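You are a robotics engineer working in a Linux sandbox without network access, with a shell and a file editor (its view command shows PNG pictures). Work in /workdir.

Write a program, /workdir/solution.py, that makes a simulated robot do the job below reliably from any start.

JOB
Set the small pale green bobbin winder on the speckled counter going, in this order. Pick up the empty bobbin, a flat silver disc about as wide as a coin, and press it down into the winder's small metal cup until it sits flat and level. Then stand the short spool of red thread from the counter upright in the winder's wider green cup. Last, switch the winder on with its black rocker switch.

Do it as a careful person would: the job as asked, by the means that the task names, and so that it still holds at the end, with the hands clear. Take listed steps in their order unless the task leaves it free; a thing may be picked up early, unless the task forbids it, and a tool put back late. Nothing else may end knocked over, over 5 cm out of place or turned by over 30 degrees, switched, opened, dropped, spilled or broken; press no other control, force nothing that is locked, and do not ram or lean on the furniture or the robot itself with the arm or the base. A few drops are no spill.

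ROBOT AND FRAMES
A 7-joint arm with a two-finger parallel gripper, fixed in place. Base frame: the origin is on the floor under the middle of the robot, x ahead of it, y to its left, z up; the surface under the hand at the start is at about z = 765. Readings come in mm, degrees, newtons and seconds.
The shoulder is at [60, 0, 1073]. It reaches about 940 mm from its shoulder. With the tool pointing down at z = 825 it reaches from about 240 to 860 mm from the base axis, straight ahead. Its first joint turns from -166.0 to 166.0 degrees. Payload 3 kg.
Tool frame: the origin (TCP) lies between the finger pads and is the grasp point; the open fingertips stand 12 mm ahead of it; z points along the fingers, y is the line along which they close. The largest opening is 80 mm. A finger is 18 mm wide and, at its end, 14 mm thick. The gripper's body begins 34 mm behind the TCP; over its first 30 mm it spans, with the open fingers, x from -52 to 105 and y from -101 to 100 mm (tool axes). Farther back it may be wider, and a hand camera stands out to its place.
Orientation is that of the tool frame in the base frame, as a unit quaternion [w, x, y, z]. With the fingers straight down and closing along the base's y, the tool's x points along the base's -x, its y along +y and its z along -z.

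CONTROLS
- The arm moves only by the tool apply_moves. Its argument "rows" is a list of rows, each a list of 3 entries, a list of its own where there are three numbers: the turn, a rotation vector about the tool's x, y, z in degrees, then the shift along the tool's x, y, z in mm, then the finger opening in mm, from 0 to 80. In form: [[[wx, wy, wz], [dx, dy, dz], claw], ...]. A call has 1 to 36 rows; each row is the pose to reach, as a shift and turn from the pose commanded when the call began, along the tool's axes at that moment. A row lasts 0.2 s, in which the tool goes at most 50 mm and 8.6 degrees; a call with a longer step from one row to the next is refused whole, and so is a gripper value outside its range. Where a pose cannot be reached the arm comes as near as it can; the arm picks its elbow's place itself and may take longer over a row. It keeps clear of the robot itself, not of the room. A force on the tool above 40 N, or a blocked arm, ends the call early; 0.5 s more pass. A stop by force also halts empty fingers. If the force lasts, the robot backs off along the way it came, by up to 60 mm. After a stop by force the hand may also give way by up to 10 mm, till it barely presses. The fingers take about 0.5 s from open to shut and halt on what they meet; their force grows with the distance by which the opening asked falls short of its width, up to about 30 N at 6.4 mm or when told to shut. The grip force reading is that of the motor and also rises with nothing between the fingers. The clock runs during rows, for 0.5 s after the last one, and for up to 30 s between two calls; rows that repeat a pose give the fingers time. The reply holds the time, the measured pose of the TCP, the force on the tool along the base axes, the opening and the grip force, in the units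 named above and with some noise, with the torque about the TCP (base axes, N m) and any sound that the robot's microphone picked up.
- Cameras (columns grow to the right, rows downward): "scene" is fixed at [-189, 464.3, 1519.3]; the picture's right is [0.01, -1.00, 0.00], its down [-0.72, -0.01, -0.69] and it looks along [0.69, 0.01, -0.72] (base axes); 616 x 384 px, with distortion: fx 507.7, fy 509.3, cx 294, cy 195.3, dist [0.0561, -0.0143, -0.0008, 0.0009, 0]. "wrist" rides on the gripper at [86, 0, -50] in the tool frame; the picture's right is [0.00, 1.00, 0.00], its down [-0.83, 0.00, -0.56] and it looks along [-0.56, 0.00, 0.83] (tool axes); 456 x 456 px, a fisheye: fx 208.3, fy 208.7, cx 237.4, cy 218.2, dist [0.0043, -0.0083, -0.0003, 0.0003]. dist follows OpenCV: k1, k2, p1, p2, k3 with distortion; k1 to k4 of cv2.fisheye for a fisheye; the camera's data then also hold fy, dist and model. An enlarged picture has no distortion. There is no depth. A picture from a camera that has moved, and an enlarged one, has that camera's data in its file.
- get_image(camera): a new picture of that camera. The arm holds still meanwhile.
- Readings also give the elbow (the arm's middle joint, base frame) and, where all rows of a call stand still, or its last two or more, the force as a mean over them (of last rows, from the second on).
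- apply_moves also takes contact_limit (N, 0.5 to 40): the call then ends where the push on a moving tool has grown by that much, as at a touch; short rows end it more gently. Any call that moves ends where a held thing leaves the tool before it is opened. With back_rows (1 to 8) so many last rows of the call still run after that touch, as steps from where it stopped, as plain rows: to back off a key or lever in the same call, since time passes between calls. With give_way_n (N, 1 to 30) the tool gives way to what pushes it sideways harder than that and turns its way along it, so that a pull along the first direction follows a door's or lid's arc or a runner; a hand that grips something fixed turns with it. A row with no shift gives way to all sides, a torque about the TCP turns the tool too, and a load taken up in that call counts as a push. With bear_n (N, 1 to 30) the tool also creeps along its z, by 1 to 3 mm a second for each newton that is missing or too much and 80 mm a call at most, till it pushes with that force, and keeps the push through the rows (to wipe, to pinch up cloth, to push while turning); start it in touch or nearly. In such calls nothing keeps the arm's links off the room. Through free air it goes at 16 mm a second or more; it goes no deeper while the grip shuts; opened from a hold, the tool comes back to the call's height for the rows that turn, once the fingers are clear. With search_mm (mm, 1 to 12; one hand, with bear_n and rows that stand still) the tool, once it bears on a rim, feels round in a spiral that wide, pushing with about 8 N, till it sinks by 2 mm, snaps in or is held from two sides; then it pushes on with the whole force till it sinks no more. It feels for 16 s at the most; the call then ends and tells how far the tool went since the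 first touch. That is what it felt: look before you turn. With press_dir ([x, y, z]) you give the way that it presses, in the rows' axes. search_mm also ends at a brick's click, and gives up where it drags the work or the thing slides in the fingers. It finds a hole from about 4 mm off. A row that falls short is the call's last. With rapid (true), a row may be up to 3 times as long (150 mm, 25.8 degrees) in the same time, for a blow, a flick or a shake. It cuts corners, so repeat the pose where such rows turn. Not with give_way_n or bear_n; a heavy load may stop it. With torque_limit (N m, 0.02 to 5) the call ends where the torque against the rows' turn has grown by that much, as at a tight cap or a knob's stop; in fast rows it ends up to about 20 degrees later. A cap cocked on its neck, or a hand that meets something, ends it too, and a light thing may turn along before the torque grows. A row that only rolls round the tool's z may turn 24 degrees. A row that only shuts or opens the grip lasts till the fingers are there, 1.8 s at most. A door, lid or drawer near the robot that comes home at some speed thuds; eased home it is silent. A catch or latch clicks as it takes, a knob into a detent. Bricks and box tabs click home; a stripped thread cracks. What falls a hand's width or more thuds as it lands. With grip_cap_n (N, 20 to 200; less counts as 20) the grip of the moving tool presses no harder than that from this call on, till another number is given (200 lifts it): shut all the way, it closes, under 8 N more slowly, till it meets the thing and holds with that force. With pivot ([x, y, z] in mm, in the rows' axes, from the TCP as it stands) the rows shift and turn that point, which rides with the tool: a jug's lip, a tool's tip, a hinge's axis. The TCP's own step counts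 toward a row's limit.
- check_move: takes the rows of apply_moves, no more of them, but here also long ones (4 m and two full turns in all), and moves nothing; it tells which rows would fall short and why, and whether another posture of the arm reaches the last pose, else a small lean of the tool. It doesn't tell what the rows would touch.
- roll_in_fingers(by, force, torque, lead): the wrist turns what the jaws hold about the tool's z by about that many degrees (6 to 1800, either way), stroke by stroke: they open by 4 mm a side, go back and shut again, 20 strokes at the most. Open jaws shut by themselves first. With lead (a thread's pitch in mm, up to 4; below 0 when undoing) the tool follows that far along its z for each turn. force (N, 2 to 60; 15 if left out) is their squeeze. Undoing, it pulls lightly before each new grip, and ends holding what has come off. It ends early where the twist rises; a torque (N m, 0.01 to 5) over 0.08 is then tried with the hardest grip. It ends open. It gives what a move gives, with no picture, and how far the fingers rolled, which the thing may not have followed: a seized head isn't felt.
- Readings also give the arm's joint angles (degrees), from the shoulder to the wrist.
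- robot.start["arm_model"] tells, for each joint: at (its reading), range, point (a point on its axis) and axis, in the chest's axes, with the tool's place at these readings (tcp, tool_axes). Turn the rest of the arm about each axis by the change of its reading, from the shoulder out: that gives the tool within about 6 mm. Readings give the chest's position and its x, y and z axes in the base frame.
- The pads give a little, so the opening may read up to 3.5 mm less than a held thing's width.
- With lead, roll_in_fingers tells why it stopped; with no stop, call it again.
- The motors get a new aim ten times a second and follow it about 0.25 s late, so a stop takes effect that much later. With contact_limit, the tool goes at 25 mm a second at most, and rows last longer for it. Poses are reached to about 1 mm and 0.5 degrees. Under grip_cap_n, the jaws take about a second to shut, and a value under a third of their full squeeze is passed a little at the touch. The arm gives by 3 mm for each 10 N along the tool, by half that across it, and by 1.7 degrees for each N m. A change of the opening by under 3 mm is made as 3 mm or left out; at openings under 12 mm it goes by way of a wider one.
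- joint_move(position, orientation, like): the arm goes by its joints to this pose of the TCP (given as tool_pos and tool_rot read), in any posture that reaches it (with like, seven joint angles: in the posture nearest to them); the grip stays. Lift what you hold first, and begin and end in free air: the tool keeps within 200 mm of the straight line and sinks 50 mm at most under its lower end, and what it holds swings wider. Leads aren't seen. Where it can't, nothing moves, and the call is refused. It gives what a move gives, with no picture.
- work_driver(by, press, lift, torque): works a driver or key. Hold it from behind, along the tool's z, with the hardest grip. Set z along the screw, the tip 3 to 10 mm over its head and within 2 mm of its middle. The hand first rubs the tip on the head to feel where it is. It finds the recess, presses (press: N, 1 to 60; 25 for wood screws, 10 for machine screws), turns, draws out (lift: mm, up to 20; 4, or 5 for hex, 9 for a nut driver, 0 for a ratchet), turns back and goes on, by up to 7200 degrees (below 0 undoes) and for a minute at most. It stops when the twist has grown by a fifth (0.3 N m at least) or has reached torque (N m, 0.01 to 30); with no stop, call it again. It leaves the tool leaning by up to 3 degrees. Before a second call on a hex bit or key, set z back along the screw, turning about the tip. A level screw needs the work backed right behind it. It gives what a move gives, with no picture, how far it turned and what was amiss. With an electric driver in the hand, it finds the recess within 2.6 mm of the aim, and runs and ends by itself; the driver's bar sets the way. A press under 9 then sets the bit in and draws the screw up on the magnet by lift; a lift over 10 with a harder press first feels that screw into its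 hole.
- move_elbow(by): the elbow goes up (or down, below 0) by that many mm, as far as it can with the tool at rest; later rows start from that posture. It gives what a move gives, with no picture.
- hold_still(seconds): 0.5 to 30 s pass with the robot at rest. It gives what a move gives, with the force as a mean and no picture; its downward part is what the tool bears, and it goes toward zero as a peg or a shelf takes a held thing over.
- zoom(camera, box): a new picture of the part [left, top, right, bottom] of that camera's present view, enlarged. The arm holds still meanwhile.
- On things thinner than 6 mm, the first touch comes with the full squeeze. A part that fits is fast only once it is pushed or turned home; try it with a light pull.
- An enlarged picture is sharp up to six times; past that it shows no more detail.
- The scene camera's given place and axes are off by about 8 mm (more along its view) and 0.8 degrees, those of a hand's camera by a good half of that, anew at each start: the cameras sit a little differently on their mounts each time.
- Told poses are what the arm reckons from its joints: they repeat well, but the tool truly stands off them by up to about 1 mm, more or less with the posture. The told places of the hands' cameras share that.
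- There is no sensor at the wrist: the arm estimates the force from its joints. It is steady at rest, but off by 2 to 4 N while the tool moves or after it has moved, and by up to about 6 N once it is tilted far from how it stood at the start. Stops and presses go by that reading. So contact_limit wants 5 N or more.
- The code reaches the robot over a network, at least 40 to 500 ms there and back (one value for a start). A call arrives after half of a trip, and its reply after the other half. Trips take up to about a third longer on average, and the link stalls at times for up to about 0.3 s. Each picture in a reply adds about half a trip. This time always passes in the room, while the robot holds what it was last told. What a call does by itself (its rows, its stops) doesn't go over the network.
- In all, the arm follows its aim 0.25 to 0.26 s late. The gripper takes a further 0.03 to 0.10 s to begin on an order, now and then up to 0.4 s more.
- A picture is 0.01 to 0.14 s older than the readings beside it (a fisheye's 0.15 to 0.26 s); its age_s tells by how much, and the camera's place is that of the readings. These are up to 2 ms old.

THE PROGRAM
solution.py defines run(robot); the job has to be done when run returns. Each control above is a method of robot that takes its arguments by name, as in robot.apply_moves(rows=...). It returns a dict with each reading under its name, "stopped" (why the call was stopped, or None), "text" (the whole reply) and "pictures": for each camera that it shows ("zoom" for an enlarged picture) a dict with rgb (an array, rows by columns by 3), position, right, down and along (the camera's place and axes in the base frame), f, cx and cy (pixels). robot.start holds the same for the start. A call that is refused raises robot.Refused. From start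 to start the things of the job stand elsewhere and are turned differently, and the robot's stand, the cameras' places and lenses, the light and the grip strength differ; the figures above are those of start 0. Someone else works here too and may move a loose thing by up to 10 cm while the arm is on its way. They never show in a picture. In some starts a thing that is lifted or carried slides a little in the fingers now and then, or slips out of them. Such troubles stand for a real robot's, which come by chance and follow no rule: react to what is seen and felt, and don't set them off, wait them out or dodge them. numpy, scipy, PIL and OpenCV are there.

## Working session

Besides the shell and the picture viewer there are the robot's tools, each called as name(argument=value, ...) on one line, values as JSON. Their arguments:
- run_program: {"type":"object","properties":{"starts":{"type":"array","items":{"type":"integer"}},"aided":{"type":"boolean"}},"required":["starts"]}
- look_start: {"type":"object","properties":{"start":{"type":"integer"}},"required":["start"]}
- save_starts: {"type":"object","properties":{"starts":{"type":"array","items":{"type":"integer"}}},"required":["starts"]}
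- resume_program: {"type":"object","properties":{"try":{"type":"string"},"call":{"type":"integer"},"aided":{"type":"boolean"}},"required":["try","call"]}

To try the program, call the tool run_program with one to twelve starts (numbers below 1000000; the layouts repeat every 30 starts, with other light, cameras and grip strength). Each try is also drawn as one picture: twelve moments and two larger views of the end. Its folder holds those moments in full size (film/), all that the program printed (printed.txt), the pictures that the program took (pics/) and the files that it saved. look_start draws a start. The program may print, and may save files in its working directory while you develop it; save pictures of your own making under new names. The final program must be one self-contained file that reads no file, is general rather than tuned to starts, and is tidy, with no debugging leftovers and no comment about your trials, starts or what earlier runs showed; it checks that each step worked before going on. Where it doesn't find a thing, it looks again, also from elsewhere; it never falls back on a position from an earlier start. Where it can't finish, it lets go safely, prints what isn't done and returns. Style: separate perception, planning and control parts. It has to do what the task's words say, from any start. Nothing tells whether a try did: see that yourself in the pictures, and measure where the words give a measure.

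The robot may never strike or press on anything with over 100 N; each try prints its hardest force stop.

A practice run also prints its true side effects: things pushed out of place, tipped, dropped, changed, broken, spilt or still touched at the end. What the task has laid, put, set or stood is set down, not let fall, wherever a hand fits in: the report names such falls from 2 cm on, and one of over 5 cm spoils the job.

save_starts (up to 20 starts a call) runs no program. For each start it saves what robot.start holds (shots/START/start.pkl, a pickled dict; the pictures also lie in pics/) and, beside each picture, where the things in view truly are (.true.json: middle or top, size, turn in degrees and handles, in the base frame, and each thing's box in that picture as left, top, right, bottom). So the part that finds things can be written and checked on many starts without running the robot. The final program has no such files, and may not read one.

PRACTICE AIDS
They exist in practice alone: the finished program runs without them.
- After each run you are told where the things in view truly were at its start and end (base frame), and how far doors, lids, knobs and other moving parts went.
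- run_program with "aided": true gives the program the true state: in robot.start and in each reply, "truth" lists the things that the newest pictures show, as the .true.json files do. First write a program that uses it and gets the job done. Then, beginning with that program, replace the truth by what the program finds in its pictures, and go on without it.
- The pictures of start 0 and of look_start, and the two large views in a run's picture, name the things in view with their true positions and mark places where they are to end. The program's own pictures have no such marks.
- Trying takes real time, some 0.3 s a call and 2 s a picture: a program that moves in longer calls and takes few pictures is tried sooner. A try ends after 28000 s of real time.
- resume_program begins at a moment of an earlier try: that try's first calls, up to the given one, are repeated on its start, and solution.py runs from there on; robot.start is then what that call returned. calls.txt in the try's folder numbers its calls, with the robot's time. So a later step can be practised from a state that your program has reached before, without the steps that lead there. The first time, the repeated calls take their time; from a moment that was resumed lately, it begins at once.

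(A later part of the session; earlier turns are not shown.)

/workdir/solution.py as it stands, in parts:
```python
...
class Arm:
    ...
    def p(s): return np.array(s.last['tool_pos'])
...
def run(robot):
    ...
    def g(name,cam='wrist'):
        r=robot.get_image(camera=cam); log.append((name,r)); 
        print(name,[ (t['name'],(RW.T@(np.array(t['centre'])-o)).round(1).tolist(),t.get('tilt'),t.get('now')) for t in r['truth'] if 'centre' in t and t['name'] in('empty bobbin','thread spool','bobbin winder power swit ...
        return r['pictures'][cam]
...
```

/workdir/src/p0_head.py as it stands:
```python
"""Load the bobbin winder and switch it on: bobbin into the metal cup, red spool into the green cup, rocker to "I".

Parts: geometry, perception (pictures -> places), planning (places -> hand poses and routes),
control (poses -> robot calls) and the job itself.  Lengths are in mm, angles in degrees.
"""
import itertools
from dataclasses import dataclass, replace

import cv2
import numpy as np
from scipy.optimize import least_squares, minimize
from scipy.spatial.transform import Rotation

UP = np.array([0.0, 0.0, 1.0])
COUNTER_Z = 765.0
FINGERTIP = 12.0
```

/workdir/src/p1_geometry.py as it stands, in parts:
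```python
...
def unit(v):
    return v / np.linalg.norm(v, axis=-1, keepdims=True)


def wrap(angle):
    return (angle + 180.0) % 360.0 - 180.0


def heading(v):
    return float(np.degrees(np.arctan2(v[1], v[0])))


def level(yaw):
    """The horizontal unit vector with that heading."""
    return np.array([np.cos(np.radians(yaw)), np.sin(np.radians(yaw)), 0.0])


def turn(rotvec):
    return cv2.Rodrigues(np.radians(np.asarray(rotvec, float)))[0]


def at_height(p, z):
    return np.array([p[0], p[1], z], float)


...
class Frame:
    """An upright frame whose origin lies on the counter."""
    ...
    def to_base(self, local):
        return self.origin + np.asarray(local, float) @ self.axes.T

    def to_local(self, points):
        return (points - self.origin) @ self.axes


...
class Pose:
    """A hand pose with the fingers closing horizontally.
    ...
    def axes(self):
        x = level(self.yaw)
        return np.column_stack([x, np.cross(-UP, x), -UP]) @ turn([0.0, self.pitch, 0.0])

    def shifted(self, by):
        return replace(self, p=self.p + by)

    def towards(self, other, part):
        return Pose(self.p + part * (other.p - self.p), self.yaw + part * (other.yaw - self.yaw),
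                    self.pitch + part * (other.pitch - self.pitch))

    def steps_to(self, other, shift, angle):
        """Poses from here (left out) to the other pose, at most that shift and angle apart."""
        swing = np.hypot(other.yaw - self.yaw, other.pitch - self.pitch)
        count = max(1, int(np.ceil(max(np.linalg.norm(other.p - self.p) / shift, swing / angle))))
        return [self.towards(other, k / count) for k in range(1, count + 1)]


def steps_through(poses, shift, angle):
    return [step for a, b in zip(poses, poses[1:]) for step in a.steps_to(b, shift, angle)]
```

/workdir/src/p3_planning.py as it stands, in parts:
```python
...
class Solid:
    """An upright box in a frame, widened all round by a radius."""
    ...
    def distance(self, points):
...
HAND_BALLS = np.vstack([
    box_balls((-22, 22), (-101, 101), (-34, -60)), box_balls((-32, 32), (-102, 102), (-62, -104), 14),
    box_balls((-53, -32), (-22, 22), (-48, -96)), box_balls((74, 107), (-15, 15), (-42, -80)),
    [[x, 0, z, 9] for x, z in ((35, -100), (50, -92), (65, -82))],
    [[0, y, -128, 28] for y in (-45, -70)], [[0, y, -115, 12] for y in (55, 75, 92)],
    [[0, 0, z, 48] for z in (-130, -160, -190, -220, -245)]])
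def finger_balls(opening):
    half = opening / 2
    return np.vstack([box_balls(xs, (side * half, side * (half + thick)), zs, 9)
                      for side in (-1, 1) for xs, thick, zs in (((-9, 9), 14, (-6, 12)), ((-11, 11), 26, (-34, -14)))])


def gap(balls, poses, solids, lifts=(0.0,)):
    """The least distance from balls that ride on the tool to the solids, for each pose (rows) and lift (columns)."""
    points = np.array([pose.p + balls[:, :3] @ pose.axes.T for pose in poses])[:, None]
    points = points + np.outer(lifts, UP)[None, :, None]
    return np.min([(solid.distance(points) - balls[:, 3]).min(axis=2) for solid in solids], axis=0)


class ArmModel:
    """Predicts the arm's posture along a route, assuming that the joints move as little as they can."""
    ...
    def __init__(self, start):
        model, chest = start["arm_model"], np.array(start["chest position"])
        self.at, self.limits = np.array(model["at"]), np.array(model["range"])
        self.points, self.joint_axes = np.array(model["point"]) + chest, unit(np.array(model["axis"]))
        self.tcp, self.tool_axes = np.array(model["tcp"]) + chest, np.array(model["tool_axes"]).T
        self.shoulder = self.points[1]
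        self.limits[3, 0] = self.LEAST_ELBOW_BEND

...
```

```bash
cd /workdir && cat > src/p3b_planner.py <<'E'

class Planner:
    """Chooses hand poses and routes that keep the hand, its load and the forearm off the things around."""
    WIDE_GAP, SAFE_GAP, LEAST_GAP = 25.0, 12.0, 4.0
    JOINT_ROOM = 2.0
    LIFTS = np.arange(0.0, 170.0, 8.0)

    def __init__(self, model, world):
        self.model, self.world = model, world

    def yaws_at(self, p, step=15.0):
        """Hand headings that the last joint allows at a place; the first has the camera facing the robot."""
        facing = 180.0 + heading(p - self.model.shoulder)
        return facing + np.arange(-105.0, 211.0, step), facing

    def check(self, joints, poses, balls, solids):
        """The least gap along the poses (very low where a joint runs out) and the joints at their end."""
        joints, forearm, room = self.model.follow(joints, poses)
        if room < self.JOINT_ROOM:
            return room - 1000.0, joints
        arm_gap = min((solid.distance(forearm[..., :3]) - forearm[..., 3]).min() for solid in self.world.solids())
        return min(arm_gap, gap(balls, poses, solids).min()), joints

    def detours(self, start, goal):
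        yield []
        for spot in ((30, -230), (40, -130), (-40, -300)):
            hub = at_height(self.world.bench.to_base((*spot, 0)), max(start.p[2], goal.p[2]))
            yield [replace(start.towards(goal, 0.5), p=hub)]
            yield [replace(start, p=hub), replace(goal, p=hub)]

    def route(self, joints, start, goal, opening, load=None):
        """Poses from start to goal, lifted over what is in the way; a load is carried no higher than it must be.

        Returns them with the joints at the end, or None.
        """
        balls, solids = np.vstack([HAND_BALLS, finger_balls(opening)]), self.world.solids()
        margin = self.WIDE_GAP
        if load is not None:
            balls, solids, margin = np.vstack([balls, load.balls()]), self.world.solids(load.name), self.SAFE_GAP
        enough = min(self.SAFE_GAP, gap(balls, [start, goal], solids).min() - 1.0)
        best = (min(self.LEAST_GAP, enough), None)
        for vias in self.detours(start, goal):
            line = [start] + steps_through([start, *vias, goal], 16.0, 7.0)
            if load is not None:
                line = [replace(pose, p=at_height(pose.p, min(start.p[2], goal.p[2]))) for pose in line]
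            gaps = np.minimum(gap(balls, line, solids, self.LIFTS), margin)
            heights = np.array([pose.p[2] for pose in line]) + self.LIFTS[gaps.argmax(axis=1)]
            heights[[0, -1]] = np.maximum(heights[[0, -1]], [start.p[2], goal.p[2]])
            index = np.arange(len(line))
            heights = (heights - 12.0 * np.maximum(abs(index[:, None] - index) - 1, 0)).max(axis=1)
            path = [start, *(replace(pose, p=at_height(pose.p, z)) for pose, z in zip(line, heights)), goal]
            least, end = self.check(joints, steps_through(path, 25.0, 10.0), balls, solids)
            if least > best[0]:
                best = (least, (path, end))
            if least >= enough:
                break
        return best[1]

    def ranked(self, joints, start, options, opening, rise, touches=(), load=None):
        """Yields the usable ones of (cost, working pose) options, best first, with their cost and joints.

        Each pose is entered straight from above, over the given rise; the fingers may come near what they touch.
        """
        solids = self.world.solids(load.name if load else None)
        finger_solids = self.world.solids(*touches, load.name if load else None)
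        body_solids = self.world.solids(*(name for name in touches if name in ("bobbin", "spool")),
                                        load.name if load else None)
        poses, lifts = [pose for _, pose in options], np.linspace(0.0, rise, 5)
        gaps = np.minimum(gap(HAND_BALLS, poses, body_solids, lifts),
                          gap(finger_balls(opening), poses, finger_solids, lifts) + 4.0).min(axis=1)

        def penalty(clear):
            return max(0.0, self.WIDE_GAP - clear) + 3 * max(0.0, self.SAFE_GAP - clear)

        queue = [(cost + penalty(clear), k, None) for k, ((cost, _), clear) in enumerate(zip(options, gaps))
                 if clear >= self.LEAST_GAP]
        heapq.heapify(queue)
        while queue:
            cost, k, end = heapq.heappop(queue)
            if end is not None:
                yield cost, poses[k], end
                continue
            above = poses[k].shifted(UP * rise)
            near, _, _ = self.model.follow(joints, start.steps_to(above, 60.0, 20.0))
            end, forearm, room = self.model.follow(near, [above] + above.steps_to(poses[k], 25.0, 10.0))
            clear = min(gaps[k], *((solid.distance(forearm[..., :3]) - forearm[..., 3]).min() for solid in solids))
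            if room >= self.JOINT_ROOM and clear >= self.LEAST_GAP:
                heapq.heappush(queue, (options[k][0] + penalty(clear) + max(0.0, 10.0 - room), k, end))

E
sed -i 's/^import itertools/import heapq\nimport itertools/' src/p0_head.py
cat > src/p4_control.py <<'E'

# ======================================================================================================
# Control
# ======================================================================================================

class Arm:
    """Turns hand poses into calls, and keeps track of the pose that the robot was last told."""
    ROW_TIME, ROW_TURN, MOST_ROWS = 0.2, 8.0, 34

    def __init__(self, robot):
        self.robot, self.reading, self.heard = robot, robot.start, ""
        self.opening = round(robot.start["gripper_width"])
        self.pose = Pose(np.zeros(3), robot.start["joint angles"][0] - robot.start["joint angles"][6] + 180.0)
        self.adopt_reading()

    @property
    def position(self):
        return np.array(self.reading["tool_pos"])

    @property
    def joints(self):
        return np.array(self.reading["joint angles"])

    @property
    def width(self):
        return self.reading["gripper_width"]

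    @property
    def push(self):
        return self.reading["force"][2]

    def adopt_reading(self):
        w, x, y, z = self.reading["tool_rot"]
        self.aim, self.aim_axes = self.position, Rotation.from_quat([x, y, z, w]).as_matrix()
        yaw = self.pose.yaw + wrap(heading(self.aim_axes[:, 1]) + 90.0 - self.pose.yaw)
        pitch = float(np.degrees(np.arctan2(self.aim_axes[:, 2] @ level(yaw), -self.aim_axes[2, 2])))
        self.pose = Pose(self.aim, yaw, pitch)

    def send(self, poses, **guards):
        """One call with a row for each pose. Tells whether it ran to its end."""
        rows = [[np.degrees(Rotation.from_matrix(self.aim_axes.T @ pose.axes).as_rotvec()).tolist(),
                 ((pose.p - self.aim) @ self.aim_axes).tolist(), float(self.opening)] for pose in poses]
        travel = np.linalg.norm(poses[-1].p - self.aim)
        self.reading = self.robot.apply_moves(rows=rows, **guards)
        self.heard = " ".join(line for line in self.reading["text"].splitlines() if line.startswith("heard"))
        if self.reading["stopped"]:
            self.pose = min(poses, key=lambda pose: np.linalg.norm(pose.p - self.position))
            self.adopt_reading()
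            return False
        self.pose, self.aim, self.aim_axes = poses[-1], poses[-1].p, poses[-1].axes
        return True

    def follow(self, path, speed=220.0, **guards):
        """Moves through the poses; rows are spread evenly over the path's short pieces."""
        fine = steps_through([self.pose, *path], 1.0, 0.4)
        rows, last = [], self.pose
        for pose, after in zip(fine, fine[1:]):
            if (np.linalg.norm(after.p - last.p) > speed * self.ROW_TIME
                    or np.hypot(after.yaw - last.yaw, after.pitch - last.pitch) > self.ROW_TURN):
                rows.append(pose)
                last = pose
        rows.append(fine[-1])
        while rows:
            count = next((k for k, pose in enumerate(rows) if k >= self.MOST_ROWS or abs(pose.yaw - self.pose.yaw) > 150),
                         len(rows))
            chunk, rows = rows[:count], rows[count:]
            if not self.send(chunk if rows else chunk + chunk[-1:], **guards):
                return False
        return True

    def shift(self, by, speed=120.0, **guards):
        return self.follow([self.pose.shifted(by)], speed, **guards)

    def grip(self, opening):
        self.opening = opening
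        return self.send([self.pose] * 3)

E
cat > dev/rec.py <<'E'

# ---- development recorder
import pickle as _pk
class _Rec:
    def __init__(s,robot): s._r=robot; s.start=robot.start; s.Refused=robot.Refused; s.log=[('start',{},robot.start,'')]; s.tag=''; s.truth={}; s.quiet=False
    def __getattr__(s,n):
        f=getattr(s._r,n)
        def call(**k):
            r=f(**k); s.log.append((n,k,r,s.tag)); return r
        return call
_run=run
def run(robot):
    rec=_Rec(robot)
    try: _run(rec)
    finally: _pk.dump(rec.log,open('log.pkl','wb'))
E
cat > dev/aided.py <<'E'
import sys
class View:
    def __init__(s,pic,mount=np.zeros(6)):
        A=np.column_stack([pic['right'],pic['down'],pic['along']]); s.C=pic['position']; s.R=A
        s.f=np.array([pic['f'],pic.get('fy',pic['f'])]); s.c=np.array([pic['cx'],pic['cy']]); s.model=pic.get('model')
    def project(s,P):
        q=(P-s.C)@s.R
        if s.model=='fisheye':
            r=np.hypot(q[...,0],q[...,1])+1e-9; xy=q[...,:2]*(np.arctan2(r,q[...,2])/r)[...,None]
        else: xy=q[...,:2]/q[...,2:]
        return xy*s.f+s.c
class World:
    def __init__(s,F):
        s.bench=F; s.things={}
        s.fixed={'counter':[Solid(F,(-900,900),(-420,270),(-40,0))],'wall':[Solid(F,(-900,900),(190,300),(0,900)),Solid(F,(-900,900),(90,300),(360,900))],
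         'machine':[Solid(F,(-570,-165),(-215,40),(0,74)),Solid(F,(-570,-172),(-165,-35),(0,285)),Solid(F,(-172,-145),(-138,-62),(182,258)),Solid(F,(-262,-208),(-188,-165),(123,177)),Solid(F,(-280,-280),(-90,-90),(0,328),25)],
         'laminator':[Solid(F,(190,510),(-130,-10),(0,97)),Solid(F,(225,475),(-330,190),(0,34))],
         'winder':[Solid(F,(-57,57),(-37,37),(0,43),8),Solid(F,(-35,-35),(10,10),(0,58),19),Solid(F,(38,38),(5,5),(0,50),14),Solid(F,(-7,7),(-37,-13),(0,54)),Solid(F,(0,0),(30,30),(0,58),3)]}
    def solids(s,*without):
        return [x for k,v in {**s.fixed,**s.things}.items() if k not in without for x in v]
    def put(s,name,c,r,h): s.things[name]=[Solid(Frame(c),(0,0),(0,0),(c[2]-765-h/2,c[2]-765+h/2),r)]
class Load:
    def __init__(s,name,centre,axis,r,h): s.name=name; s.centre=centre; s.axis=axis; s.r=r; s.h=h
    def balls(s):
        a=unit(np.cross(s.axis,[0,1,0])); b=np.cross(s.axis,a); t=np.radians(np.arange(0,360,30))
        return np.array([[*(s.centre+s.axis*z+s.r*(np.cos(k)*a+np.sin(k)*b)),0] for z in(-s.h/2,0,s.h/2) for k in t])
def run(robot):
    tr=robot.start['truth']; seat=tr[1]; F=Frame(np.array(seat['top'])-turn(UP*seat['yaw'])@[38,5,0],seat['yaw'])
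    world=World(F); arm=Arm(robot); plan=Planner(ArmModel(robot.start),world); W=F.to_base
    T={'bobbin':tr[0],'spool':tr[2]}; DIM={'bobbin':(10.3,11.7),'spool':(14,42)}
    world.put('teal',W((70,-250,21)),14,42)
    def upd(r):
        t=r['truth']; 
        for n,x in(('bobbin',t[0]),('spool',t[2])):
            if np.linalg.norm(np.array(x['centre'])-T[n]['centre'])>5 and n!=held[0]: print('  !!',n,'moved',F.to_local(np.array(T[n]['centre'])).round(),F.to_local(np.array(x['centre'])).round(),x['tilt'],'at',robot.tag,'tcp',F.to_local(arm.position).round())
            T[n]=x; world.put(n,np.array(x['centre']),*DIM[n])
        for x in t[3:]:
            if x['name']=='thread spool' and x['centre'][2]<800 and np.linalg.norm(F.to_local(np.array(x['centre']))-[70,-250,21])>4: print('  !! teal moved',F.to_local(np.array(x['centre'])))
        if np.linalg.norm(np.array(t[1]['top'])-seat['top'])>2: print('  !! winder moved',t[1])
    held=[None]; upd(robot.start); base={'scene':robot.start['pictures']['scene']}
    def pic(tag):
        robot.tag=tag; r=robot.get_image(camera='wrist'); upd(r); return r
    w0=robot.start['pictures']['wrist']; R0=arm.aim_axes.copy(); p0=arm.position
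    def zoom(tag,P,rad,cam='wrist'):
        robot.tag=tag
        if cam=='wrist':
            M=arm.pose.axes@R0.T; p=dict(w0,position=arm.position+M@(w0['position']-p0),right=M@w0['right'],down=M@w0['down'],along=M@w0['along'])
        else: p=base['scene']
        v=View(p); u=v.project(P); h=v.f[0]*rad/np.linalg.norm(P-v.C); H,Wd=p['rgb'].shape[:2]; hx=h*Wd/H
        box=[max(0,int(u[0]-hx)),max(0,int(u[1]-h)),min(Wd,int(u[0]+hx)),min(H,int(u[1]+h))]
        if box[2]-box[0]<20 or box[3]-box[1]<20: return
        r=robot.zoom(camera=cam,box=box); upd(r); return r
    def rel(n):
        c=(np.array(T[n]['centre'])-arm.position); y=arm.pose.yaw
        print('  in hand',n,robot.tag,'along %.1f side %.1f up %.1f'%(c@level(y),c@level(y+90),c[2]),'tilt',T[n]['tilt'],'w',arm.width); return c
    def go(goal,load=None,speed=220):
        r=plan.route(arm.joints,arm.pose,goal,arm.opening or arm.width,load)
        if r is None: print('NO ROUTE',F.to_local(goal.p),goal.yaw-F.yaw); return False
        ok=arm.follow(r[0][1:],speed)
        print('go',F.to_local(goal.p).round(),round(goal.yaw-F.yaw),goal.pitch,'err',(arm.position-goal.p).round(1),'dq',(arm.joints-r[1]).round(),arm.reading['stopped'] or '', 'top %.0f'%(max(p.p[2] for p in r[0])-765),arm.joints)
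        return ok
    def choose(p,pitches,opening,rise,touch,load=None,prefer=None,tcp=lambda yaw,pitch:0):
        ys,fac=plan.yaws_at(p)
        opts=[(pc+abs(y-(arm.pose.yaw if prefer is None else fac+prefer))*0.06,Pose(p+tcp(y,pt),y,pt)) for y in ys for pc,pt in pitches]
        return next(plan.ranked(arm.joints,arm.pose,opts,opening,rise,touch,load),(0,None,0))[1]
    zoom('scene_winder',W((0,0,40)),95,'scene')
    for x in(-130,150):
        for y in(-330,-150): zoom('scene_tile',W((x,y,0)),135,'scene')
    y0=180+wrap(F.yaw-90-180)
    go(Pose(W((20,-270,290)),y0,10)); pic('survey')
    for x in(-160,20,200):
        for y in(-325,-135): zoom('tile',W((x,y,0)),115)
    go(Pose(W((40,-150,200)),y0-60,0)); pic('cal')
    go(Pose(W((20,-200,170)),y0+80,10)); pic('cal')
    go(Pose(W((10,-70,150)),y0+170,20)); pic('cal'); zoom('winder',W((0,0,48)),75)
    for n,cup,floor,rim,opening,hz in(('bobbin',(38,5),46,50,42,19.6),('spool',(-35,10),43,58,50,32)):
        r,h=DIM[n]; done=False
        for attempt in range(6):
            held[0]=None; c=np.array(T[n]['centre'])
            if T[n]['tilt']>20 and T[n]['tilt']<160 or c[2]<760: print('LYING',T[n],F.to_local(c)); pic('lying'); break
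            if arm.opening!=opening: arm.grip(opening)
            g=choose(c+UP*(hz-h/2),[(0,20),(20,30),(20,10)],opening,60,(n,'counter'),prefer=120,tcp=lambda y,p:level(y)*1.5)
            if g is None: print('NO GRASP'); break
            if not go(g.shifted(UP*60)): break
            pic(n+'_hover_full')
            if np.linalg.norm(np.array(T[n]['centre'])-c)>2: continue
            zoom(n+'_hover',c,45)
            if not arm.follow([g],60,contact_limit=8): print('STOP',arm.reading['stopped']); arm.shift(UP*60); continue
            arm.grip(0); held[0]=n; zoom(n+'_grasp',c,h/2+18); d=rel(n)
            load=Load(n,(c-g.p)@g.axes,UP@g.axes,r,h)
            if not arm.shift(UP*16,60): print('LOST at lift',arm.reading['stopped'])
            else:
                zoom(n+'_lift',arm.position+d,h/2+18); d=rel(n)
                pl=choose(W((*cup,floor+hz)),[(0,g.pitch)],2*r,20,('winder',),load,prefer=190,tcp=lambda y,p:level(y)*1.5)
                if pl is None: print('NO PLACE'); break
                if go(pl.shifted(UP*(rim-floor+14)),load,100):
                    zoom(n+'_over',arm.position-UP*(hz-h/2+6),h/2+24); d=rel(n)
                    off=d.copy(); off[2]=0
                    tgt=replace(pl,p=W((*cup,floor+h/2))-d)
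                    ok=arm.follow([replace(tgt,p=at_height(tgt.p,arm.pose.p[2])),tgt.shifted(UP*(rim-floor+3))],50)
                    if ok:
                        arm.follow([tgt.shifted(-UP*5)],10,contact_limit=6); print('touch dz %.1f'%(arm.position[2]-tgt.p[2]),arm.reading['force'],arm.reading['stopped'])
                        zoom(n+'_in',arm.position+d,h/2+22); rel(n)
                        arm.grip(2*r+14); held[0]=None; arm.shift(UP*55); zoom(n+'_set',W((*cup,floor+h/2)),h/2+24); print('SET',n,F.to_local(np.array(T[n]['centre'])).round(),T[n]['tilt']); done=True; break
            print('LOST',n,'at',F.to_local(arm.position).round(),arm.reading['text'].split('\n')[:2],arm.heard); arm.grip(opening); arm.shift(UP*70); pic('lost'); print('   now',F.to_local(np.array(T[n]['centre'])).round(),T[n]['tilt'])
        if not done: return
    arm.shift(UP*20); arm.grip(0)
    k=choose(W((0,-33,52+14.4)),[(0,20)],0,30,('winder',),prefer=175,tcp=lambda y,p:level(y)*4.3)
    go(k.shifted(UP*25)); zoom('switch_off',W((0,-25,50)),25); arm.follow([k.shifted(UP*4)])
    arm.follow([k.shifted(-UP*8)],8,contact_limit=10); print('press',F.to_local(arm.position).round(1),arm.reading['force'],arm.heard,arm.reading['stopped'])
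    arm.follow([k.shifted(UP*25)]); r=zoom('switch_on',W((0,-25,50)),25); print([t['now'] for t in r['truth'] if t['name']=='bobbin winder power switch'])
    arm.shift(UP*50); zoom('end',W((0,0,50)),75)
E
cat src/p0_head.py src/p1_geometry.py src/p3_planning.py src/p3b_planner.py src/p4_control.py dev/aided.py dev/rec.py > solution.py; python3 -c "import solution"
```

```text
(no output)
```

run_program(starts=[21], aided=true)

```text
start 21: the program ran to its end; ended at 84 s after 65 calls; force stops 0; side effects: none; picture: runs/006_start21/film.png
truly, at the start (base frame, mm): empty bobbin middle [346.0, 544.0, 771.0], turned 164.0 degrees; bobbin winder bobbin seat top [448.0, 705.0, 811.0], turned -45.0 degrees; thread spool middle [165.0, 448.0, 786.0], turned 144.0 degrees; bobbin winder spool holder top [400.0, 760.0, 808.0], turned -45.0 degrees; bobbin winder power switch middle [400.0, 711.0, 813.0], turned to -7.0 degrees (shut -7.0, open 7.0); thread spool middle [290.0, 502.0, 786.0], turned 45.0 degrees; sewing machine handwheel middle [236.0, 768.0, 985.0], turned to 0.0 degrees (shut 0.0, open 360.0)
truly, at the end (base frame, mm): empty bobbin middle [447.0, 705.0, 817.0], turned 109.0 degrees; bobbin winder bobbin seat top [448.0, 705.0, 811.0], turned 97.0 degrees; thread spool middle [400.0, 760.0, 829.0], turned -153.0 degrees; bobbin winder spool holder top [400.0, 760.0, 808.0], turned -45.0 degrees; bobbin winder power switch middle [399.0, 710.0, 813.0], turned to 7.0 degrees (shut -7.0, open 7.0); bobbin winder spindle cup middle [448.0, 705.0, 811.0], turned to 3382.2 degrees (shut 0.0, open 360.0); bobbin winder middle [417.0, 728.0, 794.0], turned -45.0 degrees; sewing machine handwheel middle [236.0, 768.0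, 985.0], turned to 0.0 degrees (shut 0.0, open 360.0); sewing machine power switch middle [230.0, 774.0, 805.0], turned to -7.0 degrees (shut -7.0, open 7.0); laminator reverse button middle [527.0, 534.0, 858.0], slid to -0.0 (shut 0.0, open 3.0); bobbin winder cord middle [566.0, 831.0, 796.0]; thread spool middle [290.0, 502.0, 786.0], turned 45.0 degrees; sewing machine stitch dial middle [131.0, 775.0, 915.0], turned to 0.0 degrees (shut 0.0, open 70.0); bobbin winder plug middle [633.0, 874.0, 925.0], turned -45.0 degrees; sewing machine cord middle [426.0, 967.0, 796.0]; thread spool middle [156.0, 863.0, 1071.0], turned 45.0 degrees
truly, parts that move: bobbin winder power switch turns from -7 (shut) to 7 (open) degrees: -7 at the start, -7 to 7 on the way, 7 at the end; sewing machine handwheel turns from 0 (shut) to 360 (open) degrees: 0 at the start, 0 to 0 on the way, 0 at the end; sewing machine stitch dial turns from 0 (shut) to 70 (open) degrees: 0 at the start, 0 to 0 on the way, 0 at the end; laminator reverse button slides from 0 (shut) to 3 (open) mm: -0 at the start, -0 to -0 on the way, -0 at the end; sewing machine power switch turns from -7 (shut) to 7 (open) degrees: -7 at the start, -7 to -7 on the way, -7 at the end; bobbin winder spindle cup turns from 0 (shut) to 360 (open) degrees: 0 at the start, 0 to 3382.2 on the way, 3382.2 at the end
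go [  20. -270.  290.] 270 10 err [ 1.  -0.1 -0.2] dq [-2.  0.  2. -0. -0.  0.  0.]  top 351 [ 71.4   7.1  -1.9 110.3   4.4  71.9  22.8]
go [  40. -150.  200.] 210 0 err [ 0.3 -0.2  0. ] dq [ 1.  0. -1. -0.  1.  0. -0.]  top 290 [ 74.6  25.3 -11.1 100.1   5.7  55.5  76.2]
go [  20. -200.  170.] 350 10 err [ 0.7 -0.4 -0.3] dq [-0.  0.  0.  0. -0. -0.  0.]  top 200 [ 62.7  23.8   8.  105.9 -13.6  57.1 -46.7]
go [ 10. -70. 150.] 440 20 err [-0.1 -0.1  0.4] dq [ 0. -0. -0.  0.  0. -0. -0.]  top 170 [  51.8   38.1   16.7   93.1  -34.3   36.7 -126.3]
go [  81. -182.   80.] 317 20 err [ 0.4 -0.5  0.1] dq [-0.  0.  0. -0. -0.  0.  0.]  top 150 [ 65.5  37.6  -1.   96.2  -9.5  64.5 -22.1]
  in hand bobbin bobbin_grasp along -1.9 side 0.9 up -14.0 tilt 0 w 18.4
  in hand bobbin bobbin_lift along -1.6 side 0.3 up -14.4 tilt 0 w 18.4
go [37.  6. 84.] 481 20 err [ 0.5 -0.6 -0.2] dq [-0.  0.  0.  0. -1.  0.  1.]  top 84 [  35.9   61.1   35.    73.1  -37.1   37.  -178.9]
  in hand bobbin bobbin_over along -1.8 side -0.6 up -14.4 tilt 0 w 18.4
touch dz -0.2 [-0.7, -2.4, 1.1] stopped in row 7: the force on the tool changed by as much as was asked; the commanded pose now lies on the row's line, as far along as the tool got
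  in hand bobbin bobbin_in along -2.1 side -0.5 up -14.0 tilt 0 w 18.4
SET bobbin [38.  5. 52.] 0
go [  20. -376.   92.] 422 20 err [ 0.4 -0.  -1.4] dq [-1.  0.  1. -0. -1. -0.  0.]  top 121 [ 57.5   9.2  18.5 146.1 -55.4  24.3 -70.3]
  in hand spool spool_grasp along -1.4 side -0.1 up -10.3 tilt 0 w 27.6
  in hand spool spool_lift along -2.0 side 0.2 up -9.8 tilt 0 w 27.6
go [-36.  11. 104.] 486 20 err [ 0.2 -0.  -0.4] dq [-0. -0. -0.  0.  0. -1. -0.]  top 104 [  41.3   67.1   41.    61.2  -41.6   44.7 -180.3]
  in hand spool spool_over along -2.5 side -1.0 up -9.6 tilt 0 w 27.6
touch dz 0.7 [-1.1, -0.2, 0.0] stopped in row 12: the force on the tool changed by as much as was asked; the commanded pose now lies on the row's line, as far along as the tool got
  in hand spool spool_in along -2.5 side -0.3 up -10.3 tilt 0 w 27.6
SET spool [-35.  10.  64.] 0
go [ -1. -29.  91.] 470 20 err [-0.2  0.5  0.2] dq [ 0.  0. -0. -0.  0.  1. -0.]  top 149 [  38.4   56.    34.3   80.5  -45.    35.9 -156.1]
press [ -2.3 -29.5  65.5] [-1.5, -0.7, 0.8] heard: click stopped in row 12: the force on the tool changed by as much as was asked; the commanded pose now lies on the row's line, as far along as the tool got
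[7.0]
```

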